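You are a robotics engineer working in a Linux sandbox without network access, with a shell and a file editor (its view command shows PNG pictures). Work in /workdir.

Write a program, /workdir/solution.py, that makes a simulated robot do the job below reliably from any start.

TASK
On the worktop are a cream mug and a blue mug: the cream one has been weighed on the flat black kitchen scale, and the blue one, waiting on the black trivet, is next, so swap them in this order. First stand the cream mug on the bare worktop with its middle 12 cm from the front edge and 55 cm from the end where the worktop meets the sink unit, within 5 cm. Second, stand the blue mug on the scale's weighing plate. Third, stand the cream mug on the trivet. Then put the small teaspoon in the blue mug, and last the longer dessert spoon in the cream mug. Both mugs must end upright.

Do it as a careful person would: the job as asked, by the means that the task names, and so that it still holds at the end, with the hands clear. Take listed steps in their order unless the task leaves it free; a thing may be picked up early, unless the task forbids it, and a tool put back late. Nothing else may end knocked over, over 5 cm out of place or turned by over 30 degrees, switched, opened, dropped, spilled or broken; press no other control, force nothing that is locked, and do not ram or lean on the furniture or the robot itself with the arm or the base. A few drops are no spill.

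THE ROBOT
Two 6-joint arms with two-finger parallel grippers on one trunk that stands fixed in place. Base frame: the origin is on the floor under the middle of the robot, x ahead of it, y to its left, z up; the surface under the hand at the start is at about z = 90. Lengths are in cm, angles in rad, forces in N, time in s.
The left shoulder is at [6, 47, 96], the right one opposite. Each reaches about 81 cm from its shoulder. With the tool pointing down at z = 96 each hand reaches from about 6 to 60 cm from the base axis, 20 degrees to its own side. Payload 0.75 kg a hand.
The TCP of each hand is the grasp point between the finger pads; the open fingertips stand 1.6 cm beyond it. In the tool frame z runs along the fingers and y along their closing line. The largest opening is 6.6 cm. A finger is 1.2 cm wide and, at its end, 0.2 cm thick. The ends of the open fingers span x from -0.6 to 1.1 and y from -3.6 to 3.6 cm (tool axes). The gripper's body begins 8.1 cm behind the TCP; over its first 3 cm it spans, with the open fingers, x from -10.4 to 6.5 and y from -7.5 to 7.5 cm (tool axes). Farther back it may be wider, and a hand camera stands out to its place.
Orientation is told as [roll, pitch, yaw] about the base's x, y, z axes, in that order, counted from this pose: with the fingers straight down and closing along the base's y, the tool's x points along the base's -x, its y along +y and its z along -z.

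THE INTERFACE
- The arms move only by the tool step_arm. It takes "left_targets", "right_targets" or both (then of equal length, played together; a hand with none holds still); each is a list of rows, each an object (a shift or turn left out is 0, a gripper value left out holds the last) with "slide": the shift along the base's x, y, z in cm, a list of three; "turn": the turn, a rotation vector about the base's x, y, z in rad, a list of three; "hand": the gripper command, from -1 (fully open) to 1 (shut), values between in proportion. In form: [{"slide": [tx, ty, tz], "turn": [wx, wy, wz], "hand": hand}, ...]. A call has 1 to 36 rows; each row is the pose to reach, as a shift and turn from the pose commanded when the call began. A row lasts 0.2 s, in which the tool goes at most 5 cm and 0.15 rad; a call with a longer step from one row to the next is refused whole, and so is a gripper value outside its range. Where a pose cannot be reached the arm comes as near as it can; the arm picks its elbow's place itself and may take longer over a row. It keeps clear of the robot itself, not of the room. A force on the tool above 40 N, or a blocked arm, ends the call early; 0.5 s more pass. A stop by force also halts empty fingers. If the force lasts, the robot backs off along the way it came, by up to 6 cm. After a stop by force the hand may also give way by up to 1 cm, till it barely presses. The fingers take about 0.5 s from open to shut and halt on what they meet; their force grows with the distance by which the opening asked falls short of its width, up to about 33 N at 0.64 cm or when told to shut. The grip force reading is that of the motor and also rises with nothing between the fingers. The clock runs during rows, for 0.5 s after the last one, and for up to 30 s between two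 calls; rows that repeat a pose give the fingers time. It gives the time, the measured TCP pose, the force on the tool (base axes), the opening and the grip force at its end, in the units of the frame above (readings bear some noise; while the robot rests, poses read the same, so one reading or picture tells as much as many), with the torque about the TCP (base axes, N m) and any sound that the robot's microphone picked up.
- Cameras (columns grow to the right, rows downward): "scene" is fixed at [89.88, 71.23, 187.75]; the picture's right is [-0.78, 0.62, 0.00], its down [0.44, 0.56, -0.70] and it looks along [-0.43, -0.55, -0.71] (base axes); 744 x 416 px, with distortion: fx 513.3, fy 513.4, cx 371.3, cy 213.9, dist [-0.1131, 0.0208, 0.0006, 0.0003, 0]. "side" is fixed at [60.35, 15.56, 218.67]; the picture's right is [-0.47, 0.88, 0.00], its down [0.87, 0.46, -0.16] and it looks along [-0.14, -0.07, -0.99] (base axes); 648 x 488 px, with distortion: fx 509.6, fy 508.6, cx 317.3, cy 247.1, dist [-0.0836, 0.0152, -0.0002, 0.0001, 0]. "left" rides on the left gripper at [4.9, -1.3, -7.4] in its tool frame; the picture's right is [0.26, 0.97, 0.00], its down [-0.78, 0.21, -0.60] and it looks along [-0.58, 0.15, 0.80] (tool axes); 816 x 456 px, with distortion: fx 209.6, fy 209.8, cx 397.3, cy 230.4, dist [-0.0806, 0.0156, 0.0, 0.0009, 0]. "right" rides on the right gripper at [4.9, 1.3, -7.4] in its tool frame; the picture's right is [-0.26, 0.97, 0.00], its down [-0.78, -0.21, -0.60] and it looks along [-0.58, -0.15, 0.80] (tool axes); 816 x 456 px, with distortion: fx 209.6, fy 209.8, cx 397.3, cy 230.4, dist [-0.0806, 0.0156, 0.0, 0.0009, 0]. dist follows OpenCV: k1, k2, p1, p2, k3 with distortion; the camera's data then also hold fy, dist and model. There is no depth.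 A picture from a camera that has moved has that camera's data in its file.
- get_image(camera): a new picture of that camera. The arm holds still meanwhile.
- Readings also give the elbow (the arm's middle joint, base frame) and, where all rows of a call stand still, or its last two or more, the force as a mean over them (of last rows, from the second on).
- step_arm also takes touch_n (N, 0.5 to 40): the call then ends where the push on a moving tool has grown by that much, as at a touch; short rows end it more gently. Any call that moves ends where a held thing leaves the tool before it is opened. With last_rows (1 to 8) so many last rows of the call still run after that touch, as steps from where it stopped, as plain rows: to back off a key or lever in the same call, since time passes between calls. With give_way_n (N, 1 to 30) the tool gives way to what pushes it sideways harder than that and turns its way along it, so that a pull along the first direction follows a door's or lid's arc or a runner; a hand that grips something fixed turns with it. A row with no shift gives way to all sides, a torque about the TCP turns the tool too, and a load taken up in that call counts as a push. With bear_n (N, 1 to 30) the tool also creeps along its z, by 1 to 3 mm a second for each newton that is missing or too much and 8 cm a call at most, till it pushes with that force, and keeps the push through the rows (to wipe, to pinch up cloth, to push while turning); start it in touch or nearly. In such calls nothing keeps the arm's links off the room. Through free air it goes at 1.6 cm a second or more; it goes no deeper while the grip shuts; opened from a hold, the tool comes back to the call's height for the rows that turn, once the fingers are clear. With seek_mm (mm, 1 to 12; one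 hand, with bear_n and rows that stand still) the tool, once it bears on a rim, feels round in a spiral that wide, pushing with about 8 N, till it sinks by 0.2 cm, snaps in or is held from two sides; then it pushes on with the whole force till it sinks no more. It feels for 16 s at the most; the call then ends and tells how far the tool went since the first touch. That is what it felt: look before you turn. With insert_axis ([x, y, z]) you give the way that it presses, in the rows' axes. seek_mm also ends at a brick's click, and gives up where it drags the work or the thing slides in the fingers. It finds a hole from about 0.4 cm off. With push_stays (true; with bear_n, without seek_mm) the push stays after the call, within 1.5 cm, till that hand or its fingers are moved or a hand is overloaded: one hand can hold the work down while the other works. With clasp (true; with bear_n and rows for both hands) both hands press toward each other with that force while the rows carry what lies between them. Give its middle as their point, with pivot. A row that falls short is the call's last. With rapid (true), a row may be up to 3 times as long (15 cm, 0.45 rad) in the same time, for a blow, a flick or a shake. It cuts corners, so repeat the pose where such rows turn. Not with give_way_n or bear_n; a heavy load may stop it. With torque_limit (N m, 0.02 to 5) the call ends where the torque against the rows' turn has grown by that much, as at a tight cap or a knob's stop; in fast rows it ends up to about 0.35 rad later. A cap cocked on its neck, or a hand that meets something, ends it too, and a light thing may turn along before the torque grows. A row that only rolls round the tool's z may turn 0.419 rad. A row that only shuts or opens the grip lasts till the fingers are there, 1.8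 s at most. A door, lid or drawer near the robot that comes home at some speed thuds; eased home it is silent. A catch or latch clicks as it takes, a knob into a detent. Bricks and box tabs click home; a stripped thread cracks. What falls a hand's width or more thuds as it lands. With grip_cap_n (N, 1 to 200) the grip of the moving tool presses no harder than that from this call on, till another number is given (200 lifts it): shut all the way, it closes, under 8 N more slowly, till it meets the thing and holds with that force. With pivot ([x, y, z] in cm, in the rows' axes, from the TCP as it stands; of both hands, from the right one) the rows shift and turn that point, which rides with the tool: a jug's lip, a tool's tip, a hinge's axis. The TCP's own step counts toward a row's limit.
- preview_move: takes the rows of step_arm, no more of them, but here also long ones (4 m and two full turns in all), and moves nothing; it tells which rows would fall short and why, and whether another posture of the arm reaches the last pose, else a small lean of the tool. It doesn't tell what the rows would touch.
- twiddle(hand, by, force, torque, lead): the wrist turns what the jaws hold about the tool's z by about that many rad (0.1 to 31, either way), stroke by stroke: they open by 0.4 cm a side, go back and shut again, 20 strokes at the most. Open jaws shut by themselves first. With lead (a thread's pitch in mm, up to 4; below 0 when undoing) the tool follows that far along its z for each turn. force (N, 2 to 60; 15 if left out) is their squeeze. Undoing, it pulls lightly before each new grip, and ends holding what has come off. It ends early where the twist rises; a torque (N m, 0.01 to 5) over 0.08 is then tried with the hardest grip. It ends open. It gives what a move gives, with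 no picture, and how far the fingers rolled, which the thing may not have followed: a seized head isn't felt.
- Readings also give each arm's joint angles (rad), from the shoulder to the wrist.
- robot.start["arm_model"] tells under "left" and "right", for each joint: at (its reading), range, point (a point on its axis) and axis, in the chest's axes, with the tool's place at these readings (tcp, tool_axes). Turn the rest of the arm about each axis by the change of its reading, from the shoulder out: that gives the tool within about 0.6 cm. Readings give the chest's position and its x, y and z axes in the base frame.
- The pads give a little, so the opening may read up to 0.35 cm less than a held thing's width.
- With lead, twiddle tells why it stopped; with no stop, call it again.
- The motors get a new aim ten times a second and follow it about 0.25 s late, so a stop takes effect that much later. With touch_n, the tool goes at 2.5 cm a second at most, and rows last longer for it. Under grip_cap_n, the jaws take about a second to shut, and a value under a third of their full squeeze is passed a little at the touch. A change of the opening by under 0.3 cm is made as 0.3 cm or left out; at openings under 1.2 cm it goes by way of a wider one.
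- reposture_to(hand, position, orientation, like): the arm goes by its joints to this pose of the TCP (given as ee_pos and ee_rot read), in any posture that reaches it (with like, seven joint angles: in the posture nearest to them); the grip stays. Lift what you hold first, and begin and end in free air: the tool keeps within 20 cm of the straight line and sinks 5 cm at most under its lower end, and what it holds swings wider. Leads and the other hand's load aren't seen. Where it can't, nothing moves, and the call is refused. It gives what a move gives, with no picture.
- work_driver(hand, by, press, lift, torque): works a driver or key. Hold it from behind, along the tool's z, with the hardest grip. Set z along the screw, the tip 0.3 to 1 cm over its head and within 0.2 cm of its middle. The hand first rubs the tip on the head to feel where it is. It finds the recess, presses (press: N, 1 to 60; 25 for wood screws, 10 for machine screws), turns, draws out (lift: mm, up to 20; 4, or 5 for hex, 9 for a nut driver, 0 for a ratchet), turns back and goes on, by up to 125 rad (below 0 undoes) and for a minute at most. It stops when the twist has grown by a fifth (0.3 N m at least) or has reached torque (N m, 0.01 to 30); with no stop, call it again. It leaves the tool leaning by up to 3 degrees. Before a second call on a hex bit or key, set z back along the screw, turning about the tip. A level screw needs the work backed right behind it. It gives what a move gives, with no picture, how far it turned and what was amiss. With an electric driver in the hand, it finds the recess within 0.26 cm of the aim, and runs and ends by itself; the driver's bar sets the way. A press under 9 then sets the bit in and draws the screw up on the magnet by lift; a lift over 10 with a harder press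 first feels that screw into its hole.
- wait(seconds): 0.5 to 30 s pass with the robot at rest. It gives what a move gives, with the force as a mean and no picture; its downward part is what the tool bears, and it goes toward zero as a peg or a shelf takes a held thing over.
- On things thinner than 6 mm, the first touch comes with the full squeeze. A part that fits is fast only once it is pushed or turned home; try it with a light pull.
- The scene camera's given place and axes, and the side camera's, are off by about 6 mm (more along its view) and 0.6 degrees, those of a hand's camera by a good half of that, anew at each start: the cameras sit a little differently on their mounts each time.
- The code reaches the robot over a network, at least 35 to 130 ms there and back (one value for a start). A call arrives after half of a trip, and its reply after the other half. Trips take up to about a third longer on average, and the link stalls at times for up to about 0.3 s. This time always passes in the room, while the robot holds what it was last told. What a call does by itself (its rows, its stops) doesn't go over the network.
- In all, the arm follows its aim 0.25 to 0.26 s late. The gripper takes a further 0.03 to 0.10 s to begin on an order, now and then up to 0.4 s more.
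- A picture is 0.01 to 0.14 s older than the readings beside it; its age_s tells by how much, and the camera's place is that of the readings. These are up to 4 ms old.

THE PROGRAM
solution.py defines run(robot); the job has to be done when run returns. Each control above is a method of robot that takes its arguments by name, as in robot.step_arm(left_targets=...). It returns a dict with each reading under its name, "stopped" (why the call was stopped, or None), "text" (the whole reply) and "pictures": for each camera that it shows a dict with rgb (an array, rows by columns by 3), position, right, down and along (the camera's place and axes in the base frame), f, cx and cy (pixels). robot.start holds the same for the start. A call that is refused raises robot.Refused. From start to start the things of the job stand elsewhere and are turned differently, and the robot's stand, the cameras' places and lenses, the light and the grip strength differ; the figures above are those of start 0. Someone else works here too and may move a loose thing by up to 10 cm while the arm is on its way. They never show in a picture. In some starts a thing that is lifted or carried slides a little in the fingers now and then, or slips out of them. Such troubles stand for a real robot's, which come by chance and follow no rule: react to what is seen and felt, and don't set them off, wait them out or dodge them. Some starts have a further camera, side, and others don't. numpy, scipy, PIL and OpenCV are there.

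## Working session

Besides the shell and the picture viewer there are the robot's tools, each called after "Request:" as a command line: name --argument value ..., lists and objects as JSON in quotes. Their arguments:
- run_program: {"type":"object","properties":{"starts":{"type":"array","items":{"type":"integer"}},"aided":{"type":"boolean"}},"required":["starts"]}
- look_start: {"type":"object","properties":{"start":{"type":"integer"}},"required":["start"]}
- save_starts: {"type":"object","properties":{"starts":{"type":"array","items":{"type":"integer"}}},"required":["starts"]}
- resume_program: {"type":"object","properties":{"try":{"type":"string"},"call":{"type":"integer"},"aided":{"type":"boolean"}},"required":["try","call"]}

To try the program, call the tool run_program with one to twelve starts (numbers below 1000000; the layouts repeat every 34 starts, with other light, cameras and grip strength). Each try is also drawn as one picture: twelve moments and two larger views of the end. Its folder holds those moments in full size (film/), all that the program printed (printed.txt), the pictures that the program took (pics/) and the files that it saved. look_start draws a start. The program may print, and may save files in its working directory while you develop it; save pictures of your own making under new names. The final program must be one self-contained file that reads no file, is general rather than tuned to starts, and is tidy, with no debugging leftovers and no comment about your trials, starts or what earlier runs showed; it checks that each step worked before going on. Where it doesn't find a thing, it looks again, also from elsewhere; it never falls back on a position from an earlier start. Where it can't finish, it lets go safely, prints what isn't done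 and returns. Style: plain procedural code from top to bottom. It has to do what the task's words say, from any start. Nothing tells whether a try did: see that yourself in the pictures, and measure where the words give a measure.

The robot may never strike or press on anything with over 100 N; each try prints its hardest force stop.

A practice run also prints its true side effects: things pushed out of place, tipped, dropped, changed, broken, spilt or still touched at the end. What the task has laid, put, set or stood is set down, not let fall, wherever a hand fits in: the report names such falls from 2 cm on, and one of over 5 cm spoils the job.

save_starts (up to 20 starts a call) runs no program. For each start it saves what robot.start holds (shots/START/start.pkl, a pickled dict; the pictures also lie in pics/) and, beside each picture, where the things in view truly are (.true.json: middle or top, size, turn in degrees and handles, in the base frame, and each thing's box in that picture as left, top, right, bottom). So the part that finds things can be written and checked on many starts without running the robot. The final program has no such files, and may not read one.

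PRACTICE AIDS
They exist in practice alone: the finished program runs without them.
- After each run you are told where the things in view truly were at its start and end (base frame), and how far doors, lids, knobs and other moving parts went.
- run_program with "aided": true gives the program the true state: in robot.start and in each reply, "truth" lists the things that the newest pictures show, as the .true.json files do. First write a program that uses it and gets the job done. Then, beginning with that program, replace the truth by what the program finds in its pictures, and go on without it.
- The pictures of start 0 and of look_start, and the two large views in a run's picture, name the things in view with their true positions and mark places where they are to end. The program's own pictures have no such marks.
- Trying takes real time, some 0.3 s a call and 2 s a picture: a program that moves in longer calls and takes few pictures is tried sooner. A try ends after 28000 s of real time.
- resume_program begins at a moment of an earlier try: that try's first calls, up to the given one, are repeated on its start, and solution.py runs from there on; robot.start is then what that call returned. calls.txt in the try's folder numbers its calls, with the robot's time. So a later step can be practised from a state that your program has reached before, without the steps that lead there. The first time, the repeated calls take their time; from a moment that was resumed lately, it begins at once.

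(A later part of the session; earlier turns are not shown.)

```bash
cd /workdir && cat src/e_job.py
```

```text
# ---------------------------------------------------------------- keeping clear

def balls_at(position, rotation):
    return np.c_[GRIPPER[:, :3] @ rotation.T + position, GRIPPER[:, 3]]


def mug_balls(mug):
    body = mug["at"] + UP * MUG_HEIGHT / 2
    return np.array([[*body, MUG_RADIUS], [*(body + (MUG_HANDLE - 2) * level(mug["yaw"])), 2.0]])


def gap_to_mugs(world, balls, but=None):
    """The least distance from balls to the standing mugs and their handles."""
    gaps = []
    for name in set(MUGS) - {but}:
        for *middle, radius in mug_balls(world["things"][name]):
            beside = length(balls[:, :2] - middle[:2]) - radius
            above = balls[:, 2] - middle[2] - MUG_HEIGHT / 2
            gaps.append(np.where(above > 0, np.hypot(np.maximum(beside, 0), above), beside) - balls[:, 3])
    return np.min(gaps)


def gap_to_stand(world, name, points):
    """Level distance from points to the scale or the trivet; negative over it."""
    stand = world["things"][name]
    local = ((points - stand["at"]) @ turn(UP * stand["yaw"]))[..., :2]
    if name == "trivet":
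        return length(local) - TRIVET_RADIUS
    beyond = np.maximum(SCALE_BODY[0] - local, local - SCALE_BODY[1])
    return length(np.maximum(beyond, 0)) + np.minimum(beyond.max(-1), 0)


def free_worktop(world, name):
    """Places on a grid over the worktop, and how much bare room a mug would have round it at each."""
    things = world["things"]
    places = grid_of((world["edge"], world["edge"] + 42, world["end"] - 88, world["end"]), 0.5, TOP).reshape(-1, 3)
    gaps = [places[:, 0] - world["edge"], world["end"] - places[:, 1],
            gap_to_stand(world, "scale", places), gap_to_stand(world, "trivet", places)]
    gaps += [length((places - things[other]["at"])[:, :2]) - MUG_HANDLE - 2 for other in set(MUGS) - {name}]
    for spoon, size in SPOONS.items():
        for share in np.linspace(0.1, 1, 10) if spoon in things else ():
            part = things[spoon]["at"] + share * size * level(things[spoon]["yaw"])
            gaps.append(length((places - part)[:, :2]) - size * (0.1 if share < 0.35 else 0.035))
    return places, np.min(gaps, axis=0) - MUG_RADIUS


def raised(arm, position, rotation, z):
    """The point at height z over a position, drawn back toward the shoulder as far as the reach demands."""
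    for back in range(0, 40, 2):
        point = at_height(position - back * level(heading_to(arm, position)), max(z, position[2]))
        if posture(arm, point, rotation)[1] < 0.6:
            break
    return point


def travel(world, hand, position, rotation):
    """Move an empty hand to a pose, over the top of everything unless the way is short."""
    arm = world["arms"][hand]
    here, facing_now = pose(arm)
    if length((position - here)[:2]) > 5 or length(turn_of(rotation @ facing_now.T)) > 0.4:
        if here[2] < SAFE_HEIGHT - 1:
            move(world, hand, raised(arm, here, facing_now, SAFE_HEIGHT), facing_now)
        if position[2] < SAFE_HEIGHT - 1:
            move(world, hand, raised(arm, position, rotation, SAFE_HEIGHT), rotation)
    move(world, hand, position, rotation, within=0.5)


def rest(world, hand):
    """Take a hand out of the way, to its own side."""
    arm = world["arms"][hand]
    position = at_height(arm["shoulder"] + [25, 0, 0], SAFE_HEIGHT + 2)
    if length(pose(arm)[0] - position) > 4:
        travel(world, hand, position, facing(arm, position, 0.0))


def other_hand(hand):
    return HANDS[1 - HANDS.index(hand)]


def nearer_first(world, point):
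    return sorted(HANDS, key=lambda hand: reach_to(world["arms"][hand], point))


def aim_camera(world, hand, point, distance, tilt):
    """Stand a hand at the safe height, this far short of a point and facing it. Near the shoulder it tilts less."""
    arm = world["arms"][hand]
    wanted = reach_to(arm, point) - distance
    reach = np.clip(wanted, 18, 42 + 18 * np.sin(tilt))
    position = at_height(arm["shoulder"] + reach * level(heading_to(arm, point)), SAFE_HEIGHT)
    travel(world, hand, position, facing(arm, position, tilt - max(reach - wanted, 0) / 33))


def look_closely(world, hand):
    """Pictures of a hand's camera from where it stands and, first in the list, from lower down if there is room."""
    views = [look(world, hand)]
    position, rotation = pose(world["arms"][hand])
    if gap_to_mugs(world, balls_at(position - 20 * UP, rotation)) > 5:
        move(world, hand, position - 9 * UP, rotation)
        views.insert(0, look(world, hand))
    return views


def search(world, name, views):
    """Look for a thing in these views, else near where it was last, else all over the worktop."""
    lookouts = [at_height([world.get("edge", 26) + x, y], TOP)
                for x in (13, 6, 20, 28) for y in (-34, 34, -17, 17, 0, -51)]
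    if name in world["things"]:
        last = world["things"][name]
        last = last["at"] + SPOONS.get(name, 0) / 2 * level(last["yaw"])
        lookouts = sorted([last, *lookouts], key=lambda lookout: length(lookout - last))
    while not (views and locate(world, name, views)):
        if not lookouts:
            return False
        hand = nearer_first(world, lookouts[0])[0]
        rest(world, other_hand(hand))
        aim_camera(world, hand, lookouts.pop(0), 8 if name in SPOONS else 15, 0.25)
        views = look_closely(world, hand) if name in SPOONS else look_round(world, hand)
    return True


def find(world, names, views):
    for name in names:
        if not search(world, name, views):
            raise Trouble(f"the {name} cannot be found")


def survey(world, views):
    """Find the worktop and the things on it, in the first views and from nearer by."""
    find(world, ["worktop"], views)
    for hand, y in zip(HANDS, (16, -26)):
        aim_camera(world, hand, at_height([world["edge"] + 10, y], TOP), 8, 0.2)
        views = [*views, look(world, hand)]
    find(world, MUGS, views)
    for stand, mug in zip(STANDS, MUGS):
        world["things"][stand] = dict(world["things"][mug], yaw=0.0)
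    find(world, [*STANDS, *MUGS], views)
    for name in SPOONS:
        search(world, name, views[::-1])


# ---------------------------------------------------------------- moving a mug

def rim_pinch(arm, foot, tilt, side):
    """Pose of a tool that leans by tilt and pinches the rim at one side of a mug standing on foot.

    The fingers go as deep as the curve of the wall lets them lie flat on it.
    """
    depth = np.interp(tilt, [0.3, 0.55, 0.8], [4.6, 3.0, 2.1])
    near, far = -0.7 / np.cos(tilt), depth * np.sin(tilt) + 0.5 * np.cos(tilt)
    offset = (np.sqrt((MUG_RADIUS - MUG_WALL) ** 2 - (far - near) ** 2 / 4) + MUG_RADIUS) / 2
    heading = heading_to(arm, foot) + side * np.arcsin(offset / reach_to(arm, foot))
    along = level(heading) * np.sin(tilt) - UP * np.cos(tilt)
    position = (foot + UP * MUG_HEIGHT + side * offset * level(heading + np.pi / 2)
                - (far + near) / 2 * level(heading) + (depth - FINGERTIP) * along)
    return position, facing(arm, position, tilt)


def can_pinch(world, hand, name, foot, tilt, side):
    position, rotation = rim_pinch(world["arms"][hand], foot, tilt, side)
    return (can_reach(world["arms"][hand], position + 3 * UP, rotation)
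            and gap_to_mugs(world, balls_at(position, rotation), name) > 0.5)


def can_take(world, hand, name, tilt, side):
    """Whether a mug can be pinched so where it stands, clear of its handle."""
    mug = world["things"][name]
    apart = wrap(heading_to(world["arms"][hand], mug["at"]) + side * np.pi / 2 - mug["yaw"])
    return abs(apart) > 1.1 and can_pinch(world, hand, name, mug["at"], tilt, side)


def off_parking(world, name, feet):
    """How far the middle of a mug at these feet is from its place on the worktop."""
    middle = feet + MUG_MIDDLE * level(world["things"][name]["yaw"])
    return length(middle[..., :2] - [world["edge"] + PARKING[0], world["end"] - PARKING[1]])


def place_for(world, name, stand):
    """Where the foot of a mug is to go: the middle of a stand, or bare worktop as near the goal as there is room."""
    if stand:
        return world["things"][stand]["at"]
    places, room = free_worktop(world, name)
    distance = off_parking(world, name, places)
    best = np.argmax(np.minimum(room, 1.8) - 0.5 * distance - 10 * np.maximum(distance - 3.3, 0))
    if room[best] < 0.3:
        raise Trouble("the place on the worktop is not free")
    return places[best]


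def plan_carry(world, name, stand):
    """Hand, tilt and side of the most upright pinch that reaches a mug and its place, and the shift from that place.

    A far place on a stand is taken a little toward the arm. If no arm reaches both, the shift leads to
    a bare spot from which the other arm can go on.
    """
    mug, goal = world["things"][name], place_for(world, name, stand)
    pinches = [(hand, tilt, side) for tilt in np.radians(np.arange(16, 56, 3)) for hand in nearer_first(world, goal)
               for side in (1, -1) if can_take(world, hand, name, tilt, side)]
    for hand, tilt, side in pinches:
        for slack in (0, np.interp(tilt, [0.55, 0.85], [0, 3.4]) if stand else 0):
            shift = -slack * level(heading_to(world["arms"][hand], goal))
            if can_pinch(world, hand, name, goal + shift, tilt, side):
                return hand, tilt, side, shift
    places, room = free_worktop(world, name)
    places = places[room > 3]
    farthest = np.max([length(places[:, :2] - arm["shoulder"][:2]) for arm in world["arms"].values()], axis=0)
    for place in places[np.argsort(farthest + 0.3 * length(places - mug["at"]))[:200:20]]:
        for hand, tilt, side in pinches:
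            if length(place - mug["at"]) > 5 and can_pinch(world, hand, name, place, tilt, side):
                return hand, tilt, side, place - goal
    raise Trouble(f"the {name} is out of reach")


def hover(arm, position):
    """A point from which the hand's camera sees the whole of the mug that it would pinch at position."""
    return position + 7 * UP - 4 * level(heading_to(arm, position))


def pinch_rim(world, hand, name, tilt, side):
    """Take hold of a mug, unless it turns out not to stand where it did. Tells whether it is held."""
    arm, planned = world["arms"][hand], world["things"][name]
    position, rotation = rim_pinch(arm, planned["at"], tilt, side)
    set_opening(world, hand, FULL_OPENING)
    travel(world, hand, hover(arm, position), rotation)
    for hovering in (True, False):
        if not (locate(world, name, [look(world, hand)]) or locate(world, name, look_round(world, hand))):
            return False
        mug = world["things"][name]
        if length(mug["at"] - planned["at"]) > 1.5 or abs(wrap(mug["yaw"] - planned["yaw"])) > 0.5:
            return False
        position, rotation = rim_pinch(arm, mug["at"], tilt, side)
        if hovering:
            move(world, hand, at_height(position, mug["at"][2] + MUG_HEIGHT + 2), rotation, 2, within=0.3)
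    set_opening(world, hand, 3.2)
    move(world, hand, position, rotation, 1.5, free=False)
    if pose(arm)[0][2] < position[2] + 1.2:
        if length(pose(arm)[0] - position) > 0.35:
            move(world, hand, position, rotation, 1.5)
        grasp(world, hand)
        if holds(arm) and arm["opening"] > MUG_WALL / 2:
            return True
    else:
        mug["yaw"] = wrap(heading_to(arm, position) + side * np.pi / 2)      # a finger may have met the handle
    let_go(world, hand)
    return False


def let_go(world, hand):
    """Open the fingers on a rim gently and lift them out of the mug."""
    arm = world["arms"][hand]
    position, rotation = pose(arm)
    ease(world, hand)
    set_opening(world, hand, 1.3, 1.8, 2.4, 3.2)
    arm["load"] = 0.0
    move(world, hand, position + 4.5 * UP, rotation, 1.5)
    set_opening(world, hand, FULL_OPENING)
    move(world, hand, hover(arm, position), rotation)


def put_back(world, hand):
    """Set down what a hand still holds where it was taken, and open the hand."""
    arm = world["arms"][hand]
    if holds(arm):
        position, rotation = arm["taken at"]
        travel(world, hand, position + 3 * UP, rotation)
        move(world, hand, position, rotation, 1.0, free=False)
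        let_go(world, hand)
    set_opening(world, hand, FULL_OPENING)


def way_for_mug(world, name, start, goal):
    """Places for a carried mug's foot to pass: low, and round the other mug; over it only if there is no other way."""
    start, goal = at_height(start, CARRYING_HEIGHT), at_height(goal, CARRYING_HEIGHT)
    across = np.cross(UP, goal - start) / max(length(goal - start), 1)
    balls = mug_balls(dict(world["things"][name], at=np.zeros(3)))
    needed = min(2.0, *(gap_to_mugs(world, balls + [*end, 0], name) - 0.5 for end in (start, goal)))
    for detour in (0, 3, -3, 6, -6, 10, -10, 14, -14):
        middle = (start + goal) / 2 + detour * across
        feet = np.r_[np.linspace(start, middle, 8), np.linspace(middle, goal, 8)]
        room = min(gap_to_mugs(world, balls + [*foot, 0], name) for foot in feet)
        if middle[0] > world["edge"] + 5 and room > needed:
            return [middle, goal] if detour else [goal]
    return [start + MUG_HEIGHT * UP, goal + MUG_HEIGHT * UP, goal]


def carry_mug(world, hand, name, stand, tilt, side, shift, give):
    """Carry the held mug to its place and set it down there. It ends early if the mug slips out.

    If the opening changes by more than give in the lift, the mug has slid in the fingers and is set down again.
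    """
    arm, mug = world["arms"][hand], world["things"][name]
    arm["load"], here, opening = 1.0, mug["at"], arm["opening"]
    extra = pose(arm)[0][2] - rim_pinch(arm, here, tilt, side)[0][2]

    def bring(foot, speed, **options):
        position, rotation = rim_pinch(arm, foot + extra * UP, tilt, side)
        position = raised(arm, position, rotation, position[2])
        return not move(world, hand, position, rotation, speed, **options) and holds(arm)

    lifted = bring(at_height(here, CARRYING_HEIGHT), 2.0)
    goal = place_for(world, name, stand) + shift if abs(arm["opening"] - opening) < give else here
    for _ in range(3):
        if not (lifted and all(bring(foot, 2.0) for foot in way_for_mug(world, name, here, goal))):
            break
        here, yaw = goal, mug["yaw"] + heading_to(arm, goal) - heading_to(arm, mug["at"])
        world["things"][name] = {"at": at_height(here, CARRYING_HEIGHT), "yaw": yaw}
        if stand and locate(world, stand, look_round(world, hand)):
            goal = place_for(world, name, stand) + shift
        if length(goal - here) < 1 or length(here - mug["at"]) < 0.1:
            bring(here - 0.6 * UP, 1.0, free=False)
            break
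        if not can_pinch(world, hand, name, goal, tilt, side):
            goal = mug["at"]
    world["things"][name] = dict(world["things"][name], at=here)
    let_go(world, hand)


def stands_right(world, name, stand, leeway):
    foot = world["things"][name]["at"]
    if stand:
        return np.abs(foot - world["things"][stand]["at"]).max() < 3.0 + leeway
    return foot[2] < TOP + 0.5 and off_parking(world, name, foot) < 4.2 + leeway


def stand_mug(world, name, stand, leeway=0.0):
    """See to it that a mug stands on the scale or the trivet, or with no stand at its place on the worktop."""
    hands = []
    for attempt in range(8):
        find(world, [*STANDS, *MUGS], look_round(world, *hands))
        if stands_right(world, name, stand, leeway):
            return
        hand, tilt, side, shift = plan_carry(world, name, stand)
        rest(world, other_hand(hand))
        if pinch_rim(world, hand, name, tilt, side):
            give = np.interp(tilt, [0.55, 0.85], [0.08, 0.36]) + 0.04 * attempt
            carry_mug(world, hand, name, stand, tilt, side, shift, give)
        hands = [hand]
    raise Trouble(f"the {name} does not get to its place")


# ---------------------------------------------------------------- moving a spoon

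def handle_pinches(spoon):
    """Poses that pinch a lying spoon's handle with the bowl on the camera's side, the most upright first."""
    along, across = level(spoon["yaw"]), level(spoon["yaw"] + np.pi / 2)
    leans = [(a, b, twist) for a in (0, 0.2, -0.2, 0.4, -0.4) for b in (0, 0.18, -0.18, 0.35, -0.35)
             for twist in (0, 0.16, -0.16)]
    for a, b, twist in sorted(leans, key=lambda lean: np.abs(lean) @ [1, 2, 1]):
        z = unit(a * along + b * across - UP)
        y = unit(np.cross(z, -level(spoon["yaw"] + twist)))
        tips = spoon["at"] + SPOON_GRIP * along + UP * (0.4 * abs(a) + abs(b))
        yield tips - FINGERTIP * z, np.column_stack([np.cross(y, z), y, z])


def spoon_in_tool(spoon, position, rotation):
    """Where the tip of the bowl is in the tool once the fingers have shut on the handle at this pose."""
    return (spoon["at"] + 0.7 * UP - position) @ rotation * [1, 0, 1]


def dip_poses(world, hand, mug, tip):
    """Rotation of a tool from which the held spoon hangs down, and its positions over and in a mug; or None."""
    arm, floor = world["arms"][hand], world["things"][mug]["at"] + MUG_FLOOR * UP
    upright = np.pi / 2 - np.arctan2(tip[2] - 0.9, tip[0])
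    for tilt in upright + np.array([-0.15, 0, -0.3, 0.15, 0.3]):
        rotation = facing(arm, floor, tilt)
        inside = floor - rotation @ tip
        over = inside + (MUG_HEIGHT - MUG_FLOOR + 3.5) * UP
        if tilt < 1.9 and can_reach(arm, over, rotation) and gap_to_mugs(world, balls_at(inside, rotation), mug) > 0.5:
            return rotation, over, inside
    return None


def plan_spoon(world, name, mug):
    """A hand and a pinch that can both take a spoon and put it in the mug."""
    spoon = world["things"][name]
    for hand in nearer_first(world, spoon["at"]):
        for position, rotation in handle_pinches(spoon):
            if (gap_to_mugs(world, balls_at(position, rotation)) > 1.0
                    and all(can_reach(world["arms"][hand], position + z * UP, rotation) for z in (0, 4))
                    and dip_poses(world, hand, mug, spoon_in_tool(spoon, position, rotation))):
                return hand, position, rotation
    raise Trouble(f"the {name} is out of reach")


def pinch_handle(world, hand, name, position, rotation):
    """Take hold of a spoon at this pose, unless it turns out not to lie where it did. Tells whether it is held."""
    arm, planned = world["arms"][hand], world["things"][name]
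    rest(world, other_hand(hand))
    set_opening(world, hand, FULL_OPENING)
    travel(world, hand, position + rotation @ [5, 0, -11], rotation)
    if not locate(world, name, [look(world, hand)]):
        return False
    spoon = world["things"][name]
    shift = spoon["at"] - planned["at"] + SPOON_GRIP * (level(spoon["yaw"]) - level(planned["yaw"]))
    if length(shift) > 1.5 or abs(wrap(spoon["yaw"] - planned["yaw"])) > 0.2:
        return False
    set_opening(world, hand, 3.2)
    move(world, hand, position + shift + 1.5 * UP, rotation, 1.5, within=0.3)
    move(world, hand, position + shift - 0.25 * UP, rotation, 1.0, free=False)
    ease(world, hand, 0.25)
    grasp(world, hand)
    if holds_handle(arm):
        arm["spoon"] = spoon_in_tool(spoon, *pose(arm))
        return True
    set_opening(world, hand, 3.2)
    move(world, hand, position + 4 * UP, rotation, 1.5)
    return False


def dip_spoon(world, hand, mug):
    """Carry the held spoon to the mug and stand it in there, or else lay it back. Tells whether it got there."""
    arm, watcher, things = world["arms"][hand], other_hand(hand), world["things"]
    position, rotation = pose(arm)

    def bring(*poses):
        return all(not move(world, hand, *goal, 2.5) and holds_handle(arm) for goal in poses)

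    inboard = np.r_[max(position[0], world["edge"] + 11), position[1:]]
    going = bring((position + 3 * UP, rotation), (raised(arm, inboard, rotation, TOP + 15), rotation))
    for _ in range(4):
        poses, planned = dip_poses(world, hand, mug, arm["spoon"]), things[mug]["at"]
        if not going or not poses:
            break
        hanging, over, inside = poses
        near = over - 8 * level(heading_to(arm, over))
        aim_camera(world, watcher, planned, 24, 0.85)
        going = bring((near, facing(arm, near, 1.2)), (over, hanging))
        if going and locate(world, mug, look_round(world, watcher)) and length(things[mug]["at"] - planned) < 1.5:
            shift = things[mug]["at"] - planned
            move(world, hand, over + shift, hanging, 1.5, within=0.3)
            move(world, hand, inside + shift, hanging, 1.5, free=False)
            locate(world, mug, [look(world, watcher)])
            if length(things[mug]["at"] - planned - shift) < 2.5:
                release_spoon(world, hand)
                return True
            going = bring((over + shift, hanging))
        rest(world, hand)
        find(world, [*STANDS, *MUGS], look_round(world, watcher))
    put_back(world, hand)
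    return False


def release_spoon(world, hand):
    """Open the fingers slowly and draw them back."""
    position, rotation = pose(world["arms"][hand])
    set_opening(world, hand, 1.3, 2, 3, 4, 5, FULL_OPENING)
    move(world, hand, position - 10 * rotation[:, 2] + 3 * UP, rotation, 1.5)


def spoon_is_in(world, hand, mug):
    """Look into a mug, with one hand after the other if need be."""
    for looker in (hand, other_hand(hand)):
        rest(world, other_hand(looker))
        for distance in (14, 6):
            aim_camera(world, looker, world["things"][mug]["at"], distance, 0.6)
            view = look(world, looker)
            if locate(world, mug, [view]) and spoon_shows_in(world, mug, view):
                return True
    return False


def put_spoon(world, name, mug):
    """See to it that a spoon stands in a mug."""
    hand, dipped = HANDS[0], False
    for _ in range(12):
        if not search(world, name, []):
            if dipped:
                print(f"The {name} was let go in the {mug} and lies nowhere else, but does not show there.")
            elif not spoon_is_in(world, hand, mug):
                raise Trouble(f"the {name} cannot be found")
            break
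        hand, position, rotation = plan_spoon(world, name, mug)
        if pinch_handle(world, hand, name, position, rotation):
            dipped = dip_spoon(world, hand, mug)
            if dipped and spoon_is_in(world, hand, mug):
                break
    else:
        raise Trouble(f"the {name} does not get into the {mug}")
    del world["things"][name]


def check_mugs(world):
    """Put back a mug that has been moved off its stand since."""
    for hand in HANDS:
        rest(world, hand)
    stand_mug(world, "blue mug", "scale", 1.2)
    stand_mug(world, "cream mug", "trivet", 1.5)


def run(robot):
    world, views = set_up(robot)
    steps = [("finding the things", survey, views),
             ("standing the cream mug on the worktop", stand_mug, "cream mug", None),
             ("standing the blue mug on the scale", stand_mug, "blue mug", "scale"),
             ("standing the cream mug on the trivet", stand_mug, "cream mug", "trivet"),
             ("putting the teaspoon in the blue mug", put_spoon, "teaspoon", "blue mug"),
             ("putting the dessert spoon in the cream mug", put_spoon, "dessert spoon", "cream mug"),
             ("checking that the mugs still stand right", check_mugs)]
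    try:
        while steps:
            _, action, *arguments = steps[0]
            action(world, *arguments)
            steps.pop(0)
    except (Trouble, robot.Refused) as trouble:
        print(f"Not done, as {trouble}:", "; ".join(words for words, *_ in steps))
    for hand in HANDS:
        with suppress(Trouble, robot.Refused):
            put_back(world, hand)
            rest(world, hand)
```

```bash
cd /workdir && cat src/c_arm.py; cat dev/dbg.py
```

```text
# ---------------------------------------------------------------- the arms

def new_arm(start, hand):
    """Model and state of an arm.

    errors holds six joint offsets and the turn and shift of the camera on its mount, then a shift of the map.
    grip is the true grasp point in the frame of the tool that carries the camera.
    """
    model, chest = start["arm_model"][hand], np.array(start["chest position"], float)
    axes = np.array(model["axis"], float)[JOINTS]
    arm = {"at": np.array(model["at"])[JOINTS], "range": np.array(model["range"])[JOINTS],
           "axes": axes / length(axes)[:, None], "points": np.array(model["point"])[JOINTS] + chest,
           "tcp": np.array(model["tcp"]) + chest,
           "tool": Rotation.from_matrix(np.array(model["tool_axes"]).T).as_matrix(),
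           "errors": np.zeros(15), "doubt": np.diag(np.repeat([0.012, 0.05, 0.006, 0.3, 0.3], 3) ** 2),
           "grip": np.zeros(3), "fingertips": [], "lag bias": np.zeros((2, 6)), "load": 0.0, "adrift": 0}
    arm["shoulder"] = arm["points"][1]
    take_reading(arm, start, hand)
    arm["command"] = arm["joints"] + lag_limits(arm, arm["joints"]).mean(0)
    camera = camera_of(start["pictures"][hand])
    position, rotation = chain(arm, arm["joints"])[:2]
    arm["mount"] = rotation.T @ (camera["position"] - position), camera["axes"] @ rotation
    return arm


def take_reading(arm, reply, hand):
    arm["joints"] = np.array(reply[hand + "_joint angles"], float)[JOINTS]
    arm["opening"] = reply[hand + "_width"]


def chain(arm, joints):
    """Position and rotation of the tool, and axes and points of the joints, by the nominal model."""
    rotation, shift, axes, points = np.eye(3), np.zeros(3), [], []
    for axis, point, swing in zip(arm["axes"], arm["points"], turn(arm["axes"] * (joints - arm["at"])[:, None])):
        axes.append(rotation @ axis)
        points.append(rotation @ point + shift)
        shift, rotation = shift + rotation @ (point - swing @ point), rotation @ swing
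    return rotation @ arm["tcp"] + shift, rotation @ arm["tool"], np.array(axes), np.array(points)


def true_chain(arm, joints, point):
    """As chain, but calibrated, and for a given point of the tool."""
    errors = arm["errors"]
    position, rotation, axes, points = chain(arm, joints + errors[:6])
    position = position + rotation @ errors[9:12] + errors[12:]
    rotation = rotation @ turn(errors[6:9])
    return position + rotation @ point, rotation, axes, points


def pose(arm):
    """True position of the grasp point and true rotation of the tool."""
    return true_chain(arm, arm["joints"], arm["grip"])[:2]


def solve(arm, position, rotation, joints):
    """Joint readings near the given ones that put the grasp point at this pose, and by how much they miss it.

    A nearly straight wrist would have to whirl to swing sideways; there the forearm stays unrolled instead.
    """
    low, high = joint_limits(arm)
    for _ in range(40):
        here, turned, axes, points = true_chain(arm, joints, arm["grip"])
        bent, sideways = np.clip(abs(joints[4]) / 0.3 - 0.6, 0, 1), np.cross(axes[4], axes[5])
        basis = 20 * np.array([axes[4], axes[5], np.copysign(bent, sideways @ axes[3]) * sideways])
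        miss = np.r_[position - here, basis @ turn_of(rotation @ turned.T)]
        slope = np.vstack([np.cross(axes, here - points).T, basis @ axes.T])
        miss[5] -= 20 * (1 - bent) * joints[3]
        slope[5, 3] += 20 * (1 - bent)
        if length(miss) < 0.01:
            break
        stiffness = slope.T @ slope + np.diag([0.5, 0.5, 0.5, 8, 0.5, 8])
        at_limit = np.where(np.linalg.solve(stiffness, slope.T @ miss) < 0, joints <= low, joints >= high)
        change = np.linalg.solve(stiffness + np.diag(1e8 * at_limit), slope.T @ miss)
        joints = np.clip(joints + np.clip(change, -0.3, 0.3), low, high)
    return joints, max(length(miss[:3]), length(miss[3:]) / 4)


def joint_limits(arm):
    """Limits with a margin. The elbow keeps a bend, as friction reads as a large force on a stretched arm."""
    low, high = arm["range"][:, 0] + 0.02, arm["range"][:, 1] - 0.02
    low[2] = 0.8
    return low, high


def heading_to(arm, point):
    return np.arctan2(point[1] - arm["shoulder"][1], point[0] - arm["shoulder"][0])


def reach_to(arm, point):
    return length(point[:2] - arm["shoulder"][:2])


def facing(arm, point, tilt, roll=0.0):
    """Rotation of a tool at this point whose fingers lean outward by tilt from straight down."""
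    return turn(UP * heading_to(arm, point)) @ turn([0, -tilt, 0]) @ turn(UP * roll) @ TOOL_DOWN


def posture(arm, position, rotation):
    """Joint readings for a pose, with the elbow up and the forearm unrolled, and their miss."""
    heading = heading_to(arm, position)
    local = turn(-UP * heading) @ rotation
    tilt = np.arctan2(local[0, 2], -local[2, 2])
    roll = turn_of(turn([0, tilt, 0]) @ local @ TOOL_DOWN)[2]
    sign = np.sign(arm["axes"][:, 2])
    guess = np.array([heading * sign[0], 0.2, 1.3, 0, np.pi - 1.5 - tilt, roll * sign[5]])
    guess[3:] -= arm["errors"][3:6]
    return solve(arm, position, rotation, guess)


def can_reach(arm, position, rotation):
    return posture(arm, position, rotation)[1] < 0.15


def lag_limits(arm, joints):
    """How far each joint's command must lead it to move it backward (row 0) or forward (row 1).

    Friction holds the shoulder and the elbow back in proportion to the weight that they lift.
    """
    position, _, _, points = chain(arm, joints)
    tool, elbow, wrist = (reach_to(arm, point) for point in (position, points[2], points[4]))
    elbow = np.copysign(elbow, joints[1] + 0.2)
    limits = np.array([[-1.5, -0.75 * (tool + wrist) / 2, -0.62 * ((tool + wrist) / 2 - elbow), -3, -5, -5],
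                       [1.5, 2, 1, 3, 5, 5]])
    limits[:, [1, 2, 4]] -= arm["load"] * np.array([[0.25], [0.1]]) * [tool, tool - elbow, 3 * (tool - wrist)]
    return limits / 1000 + arm["lag bias"]


def path_to(arm, position, rotation, speed):
    """Joint readings, one set a row, on an easy way round the shoulder to a pose."""
    start, here = arm["joints"], pose(arm)[0]
    goal = posture(arm, position, rotation)[0]
    swing = turn_of(rotation @ pose(arm)[1].T)
    count = int(1.5 * max(length(position - here) / speed, np.abs(goal - start).max() / (0.06 * speed),
                          length(swing) / (0.035 * speed))) + 1
    first, last = (np.array([heading_to(arm, p), reach_to(arm, p), p[2]]) for p in (here, position))
    path = []
    for share in (1 - np.cos(np.linspace(0, np.pi, count + 1)[1:-1])) / 2:
        heading, reach, z = first + share * (last - first)
        between = start + share * (goal - start)
        point = at_height(arm["shoulder"] + reach * level(heading), z)
        path.append(solve(arm, point, true_chain(arm, between, arm["grip"])[1], between)[0])
    return path + [goal]


def commands_for(arm, path):
    """Joint commands that make the soft joints follow a path."""
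    commands, before = [], arm["joints"]
    lag = np.clip(arm["command"] - before, *(lag_limits(arm, before) + [[-0.006], [0.006]]))
    for joints in path:
        limits, change = lag_limits(arm, joints), joints - before
        moving = np.abs(change) > 0.002
        lag = np.where(moving, np.where(change > 0, limits[1], limits[0]), lag)
        before = np.where(moving, joints, before)
        commands.append(before + lag)
    return commands + commands[-1:]


def step(world, hand, rows):
    """Play rows on one arm and note the readings. Gives the reply."""
    reply, arm = world["robot"].step_arm(**{hand + "_targets": rows}), world["arms"][hand]
    for name in HANDS:
        take_reading(world["arms"][name], reply, name)
    if reply["stopped"]:
        arm["command"], arm["adrift"] = arm["joints"], 2
    return reply


def play(world, hand, commands):
    """Send joint commands as rows of an allowed length. Gives why the arm stopped early, or None."""
    arm = world["arms"][hand]
    queue = [arm["command"]]
    for command in commands:
        (p0, r0), (p1, r1) = chain(arm, queue[-1])[:2], chain(arm, command)[:2]
        parts = int(max(length(p1 - p0) / 4.5, length(turn_of(r1 @ r0.T)) / 0.135)) + 1
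        queue += list(np.linspace(queue[-1], command, parts + 1)[1:])
    for first in range(1, len(queue), 36):
        origin, base = chain(arm, arm["command"])[:2]
        part = queue[first:first + 36]
        arm["command"] = part[-1]
        reply = step(world, hand, [{"slide": (p - origin).tolist(), "turn": turn_of(r @ base.T).tolist()}
                                   for p, r, _, _ in (chain(arm, command) for command in part)])
        short = re.search(r"out of reach.*?row (\d+)", reply["text"])
        if short and not reply["stopped"]:
            arm["command"], arm["adrift"] = part[min(int(short[1]), len(part)) - 1], 1
        if short or reply["stopped"]:
            return reply["stopped"] or "fell short"
    return None


def follow(world, hand, path, free):
    """Run along a path. Gives why the arm stopped early, or None.

    Where a free move ends tells how the joints lag or, after a stop, what the robot takes to be commanded.
    """
    arm = world["arms"][hand]
    approach = path[-1] - ([arm["joints"]] + path)[int(0.6 * len(path))]
    stopped = play(world, hand, commands_for(arm, path))
    if stopped or not free:
        return stopped
    if arm["adrift"]:
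        arm["command"], arm["adrift"] = arm["command"] + arm["joints"] - path[-1], arm["adrift"] - 1
        return None
    surprise = np.clip(arm["command"] - arm["joints"] - lag_limits(arm, arm["joints"]), -0.015, 0.015)
    for joint in (0, 1, 2, 4):
        if abs(approach[joint]) > 0.002:
            side = int(approach[joint] > 0)
            arm["lag bias"][side, joint] += 0.7 * surprise[side, joint]
    return None


def move(world, hand, position, rotation, speed=3.5, within=None, free=True):
    """Bring the grasp point to a true pose; with within, correct till it is that near.

    free is False where the way may end against something. An arm that fell short of a row, or that friction
    has stopped far out, goes on more slowly. Gives why the arm stopped early, or None.
    """
    arm = world["arms"][hand]
    for _ in range(4):
        stopped = follow(world, hand, path_to(arm, position, rotation, speed), free)
        if stopped == "fell short" or stopped and "force" in stopped and arm["joints"][2] < 1.1 and speed > 0.6:
            speed /= 2
        elif stopped or within is None or length(pose(arm)[0] - position) < within:
            break
    return stopped


def ease(world, hand, share=1.0):
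    """Leave an arm where it is, but stop it from pushing on what it touches. With a small share it stays in touch."""
    arm = world["arms"][hand]
    limits = lag_limits(arm, arm["joints"])
    limits += share * ([0.6, 0.4] @ limits - limits)
    play(world, hand, [np.clip(arm["command"], *(arm["joints"] + limits))])


def set_opening(world, hand, *openings):
    """Take the fingers through these openings. If they are cut short, the arm eases its push and they go on."""
    for _ in range(4):
        reply = step(world, hand, [{"hand": 1 - 2 * opening / FULL_OPENING} for opening in openings])
        if not reply["stopped"] and world["arms"][hand]["opening"] > openings[-1] - 0.6:
            return
        ease(world, hand)
        openings = openings[-1:]
    raise Trouble(f"the fingers of the {hand} hand are stuck")


def grasp(world, hand):
    """Shut the fingers and note where."""
    set_opening(world, hand, 0)
    world["arms"][hand]["taken at"] = pose(world["arms"][hand])


def holds(arm):
    """Whether the fingers are shut on something as thin as a rim or a handle."""
    return 0.08 < arm["opening"] < 1.8


def holds_handle(arm):
    """Whether they hold a spoon's handle squarely by its edges. One that is rolled may flip over on the way."""
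    return abs(arm["opening"] - HANDLE_WIDTH) < 0.12


# ---------------------------------------------------------------- taking pictures

def hand_view(world, hand, picture):
    """A hand camera's picture with its true pose. A match with the map also improves the arm's calibration."""
    arm = world["arms"][hand]
    position, rotation, axes, points = true_chain(arm, arm["joints"], arm["mount"][0])
    expected = dict(camera_of(picture), position=position, axes=arm["mount"][1] @ rotation.T, hand=hand)
    camera = (register(expected, world["map"], (1.6, 0.8)) if arm.get("calibrated") else None) \
        or register(expected, world["map"], (6, 1.6, 0.8))
    if camera is not None:
        lever = position - true_chain(arm, arm["joints"], np.zeros(3))[0]
        slope = np.block([[axes.T, rotation, np.zeros((3, 6))],
                          [np.cross(axes, position - points).T, np.cross(rotation.T, lever).T, rotation, np.eye(3)]])
        surprise = np.r_[turn_of(camera["axes"].T @ expected["axes"]), camera["position"] - position]
        doubt = arm["doubt"] + np.diag(np.repeat([0.001, 0.003, 0.002, 0.01, 0.05], 3) ** 2)
        noise = camera["doubt"] + np.diag(np.repeat([0.001, 0.03], 3) ** 2)
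        gain = doubt @ slope.T @ np.linalg.inv(slope @ doubt @ slope.T + noise)
        arm["errors"], arm["doubt"] = arm["errors"] + gain @ surprise, doubt - gain @ slope @ doubt
        arm["calibrated"] = True
        position, rotation = true_chain(arm, arm["joints"], arm["mount"][0])[:2]
    camera = dict(expected, position=position, axes=arm["mount"][1] @ rotation.T, matched=camera is not None)
    if arm["opening"] > FULL_OPENING - 0.1 and len(arm["fingertips"]) < 7:
        find_fingertips(arm, camera)
    return camera


def find_fingertips(arm, camera):
    """Fit the outline of the open fingers, to learn where they are from the camera."""
    origin, rotation = true_chain(arm, arm["joints"], np.zeros(3))[:2]
    image = blur(np.log(gray_of(camera) + 8), 0.8)

    def contrast(shifts):
        total = 0
        for side in (-1, 1):
            corners = project(camera, (FINGER_OUTLINE * [1, side, 1] + shifts[:, None]) @ rotation.T + origin)
            runs = np.diff(corners, axis=1)[:, :, None]
            outward = side * runs[..., ::-1] * [-1, 1] / length(runs)[..., None]
            edge = corners[:, :-1, None] + runs * np.linspace(0.08, 0.92, 10)[:, None]
            total = total + np.tanh(sample(image, edge + outward) - sample(image, edge - outward)).mean((1, 2))
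        return total / 2

    shift, score = climb(contrast, [0.33, 0, 0.1], [0.35] * 3, 8, 500)
    if score > 0.3:
        arm["fingertips"].append(np.r_[shift, score])
        fits = np.array(arm["fingertips"])
        arm["grip"] = np.median(fits[fits[:, 3] > 0.85 * fits[:, 3].max(), :3], axis=0)


def look(world, name):
    """A new picture of a camera, with its true pose."""
    picture = world["robot"].get_image(camera=name)["pictures"][name]
    if name in HANDS:
        return prepared(world, hand_view(world, name, picture))
    return prepared(world, dict(world["fixed"][name], rgb=camera_of(picture)["rgb"]))


def look_round(world, *hands):
    """New pictures of these hands' cameras and of the fixed ones."""
    return [look(world, name) for name in (*hands, *world["fixed"])]


def speckle_map(cameras):
    patterns = np.array([speckle(camera, AREA) for camera in cameras])
    return (patterns.sum(0) / np.sqrt(np.maximum((patterns != 0).sum(0), 1) ** 1.75)).astype(np.float32)


def set_up(robot):
    """Calibrate the cameras and the arms from the first pictures. Gives the world and those views."""
    start = robot.start
    pictures = dict(start["pictures"])
    for name in ("scene", *HANDS):
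        if name not in pictures:
            pictures[name] = robot.get_image(camera=name)["pictures"][name]
    given = {name: camera_of(picture) for name, picture in pictures.items()}
    cameras = adjust_together(given, {hand: np.array(start[hand + "_ee_pos"]) for hand in HANDS})
    world = {"robot": robot, "fixed": {name: camera for name, camera in cameras.items() if name not in HANDS},
             "arms": {hand: new_arm(dict(start, pictures=pictures), hand) for hand in HANDS}, "things": {}}
    world["map"] = speckle_map(world["fixed"].values())
    views = [*world["fixed"].values(), *(hand_view(world, hand, pictures[hand]) for hand in HANDS)]
    return world, [prepared(world, view) for view in views]


import pickle, time
np.set_printoptions(linewidth=200,suppress=True,precision=2)
LOGF=open('log.txt','w'); CALLS=[]; LAST={}; LOOKS=[]; DBG=[]
def say(*a): print(*a,file=LOGF); LOGF.flush()
def brief(T):
    out=[]
    for t in T or []:
        if t['name'] in('mug','teaspoon','spoon','kitchen scale pan') or (t['name']=='trivet' and 'top' in t):
            out.append((t['name'],tuple(t.get('centre',t.get('top'))),t['yaw'],t.get('tilt')))
    return out
class Rec:
    def __init__(s,r): s.r=r; s.start=r.start; s.Refused=r.Refused; CALLS.append(('start',{},{a:b for a,b in r.start.items()})); LAST['truth']=r.start.get('truth')
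    def __getattr__(s,n):
        def f(**k):
            r=getattr(s.r,n)(**k); CALLS.append((n,k,{a:b for a,b in r.items() if a not in('pictures',)}))
            if r.get('truth') is not None:
                LAST['truth']=r['truth']; seen=LAST.setdefault('seen',[])
                for b in brief(r['truth']):
                    if not any(b[0]==o[0] and length(np.array(b[1])-o[1])<0.25 and abs(b[2]-o[2])<3 and b[3]==o[3] for o in seen):
                        seen.append(b); say('      T',len(CALLS)-1,*b)
            if 'clock' in r: LAST['r']=r
            if r.get('stopped'): say('   STOP',len(CALLS)-1,r['stopped'])
            if 'out of reach' in r.get('text',''): say('   REACH',len(CALLS)-1,[l for l in r['text'].split('\n') if 'out of reach' in l])
            extra=[a for a in r if 'sound' in a or 'heard' in a]
            if extra: say('   SOUND',[r[a] for a in extra])
            return r
        return f
def dump(): pickle.dump({'calls':CALLS,'looks':LOOKS,'world':LAST.get('world')},open('calls.pkl','wb'))
def tr(name): return [t for t in LAST['truth'] or [] if t['name']==name]
_move=move
def move(world,hand,position,rotation,*a,**k):
    n=len(CALLS); s=_move(world,hand,position,rotation,*a,**k); arm=world['arms'][hand]; p,R=pose(arm)
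    say(f'  move {hand[0]} #{len(CALLS)-1} x{len(CALLS)-n} t={LAST["r"]["clock"]}',np.array(position).round(1),'err',p-position,np.degrees(turn_of(R@rotation.T)).round(1),'lag',((arm['command']-arm['joints'])*1000).round(),'w',arm['opening'],'F',LAST['r'][hand+'_ft_force'])
    return s
_so=set_opening
def set_opening(world,hand,*o):
    _so(world,hand,*o)
    if o==(0,): say('  shut',world['arms'][hand]['opening'],LAST['r'][hand+'_grasp_force'],'F',LAST['r'][hand+'_ft_force'])
_hv=hand_view
_ease=ease
def ease(world,hand,*a):
    p=pose(world['arms'][hand])[0]; _ease(world,hand,*a); say('  ease',pose(world['arms'][hand])[0]-p,'F',LAST['r'][hand+'_ft_force'])
def hand_view(world,hand,picture):
    arm=world['arms'][hand]; p0,R0=pose(arm); c=_hv(world,hand,picture); p,R=pose(arm)
    say(f'  view {hand[0]} #{len(CALLS)-1}',c['matched'],'dp',p-p0,'dr',np.degrees(turn_of(R@R0.T)).round(1),'grip',arm['grip'])
    return c
def stack():
    import sys; f=sys._getframe(2); out=[]
    while f and f.f_code.co_name!='run': out.append(f.f_code.co_name); f=f.f_back
    return [o for o in out if not o.startswith('<') and o!='g']
def keep(world,name,c,where):
    import copy
    LOOKS.append({'name':name,'call':len(CALLS)-1,'cam':{k:v for k,v in c.items() if k in('axes','position','focal','centre','dist','hand','matched')},'png':cv2.imencode('.png',c['rgb'])[1].tobytes(),'truth':LAST['truth'],'where':where,
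      'arms':copy.deepcopy(world['arms']),'things':copy.deepcopy(world.get('things'))})
_look=look
def look(world,name):
    c=_look(world,name); keep(world,name,c,stack()); return c
_set_up=set_up
def set_up(robot):
    world,views=_set_up(robot); LAST['world']={'map':world['map']}
    for n,v in zip([*world['fixed'],*HANDS],views): keep(world,n,v,['start'])
    return world,views
def traced(name):
    f=globals().get(name)
    if f is None: return
    def g(world,*a,**k):
        if name in('stand_mug','put_spoon'): say('==',name,*a)
        r=f(world,*a,**k); say(' ->',name,*[x for x in a if isinstance(x,str)],str(r if name!='plan_spoon' else (r[0],r[1],r[2][:,2])).replace('np.float64','').replace('array',''),f'cpu {time.process_time():.0f}'); return r
    globals()[name]=g
def truth_of(world,name,at):
    T=LAST['truth']
    if not T: return None
    out=[]
    for t in T:
        a=np.radians(t.get('yaw',0))
        if name in MUGS and t['name']=='mug': out.append((at_height(np.array(t['centre'])-1.85*level(a),t['foot_top_z'][0]),a))
        if (name,t['name']) in(('teaspoon','teaspoon'),('dessert spoon','spoon')): a=wrap(a+np.pi); out.append((at_height(np.array(t['centre'])-SPOONS[name]/2*level(a),t['foot_top_z'][0]),a))
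        if (name,t['name']) in(('scale','kitchen scale pan'),('trivet','trivet')) and 'top' in t: out.append((np.array(t['top']),a+np.pi/2))
    return min(out,key=lambda o:length(o[0]-at)) if out else None
_locate=locate
def locate(world,name,views):
    DBG.clear(); old=world['things'].get(name); t0=time.process_time(); ok=_locate(world,name,views); new=world['things'].get(name)
    if name=='worktop':
        w=tr('clear worktop end'); say(' loc',name,ok,world.get('edge'),world.get('end'),w and (w[0]['top'][0]-33,w[0]['top'][1]+36)); return ok
    s=f' loc #{len(CALLS)-1} {name} {"ok" if ok else "MISS"} '+''.join((v.get('hand') or 'f')[0] for v in views)
    if DBG: s+=f' {np.array(DBG[-1][2:],float)}'
    if ok:
        s+=f' at {new["at"].round(1)} {np.degrees(new["yaw"]):.0f}'
        if old and length(old['at']-new['at'])>1.2: s+=f' MOVED {length(old["at"]-new["at"]):.1f}'
        t=truth_of(world,name,new['at'])
        if t:
            e=new['at']-t[0]; ey=np.degrees(wrap(new['yaw']-t[1]))*(name!='trivet'); s+=f' err {e.round(1)} {ey:.0f}'+(' BAD' if length(e)>1.3 or abs(ey)>(25 if name in MUGS else 6) else '')
    elif DBG: s+=f' best {DBG[-1][1]}'
    say(s,f'{time.process_time()-t0:.1f}s'); return ok
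_ssi=spoon_shows_in
def spoon_shows_in(world,name,view):
    r=_ssi(world,name,view); say(' shows',name,r,np.array(DBG[-1][2:])*100); return r
for _n in('dip_spoon','stand_mug','put_spoon','plan_carry','plan_spoon','pinch_rim','pinch_handle','way_for_mug','spoon_is_in'): traced(_n)
_run=run
def run(robot):
    try: _run(Rec(robot))
    finally: dump()
```

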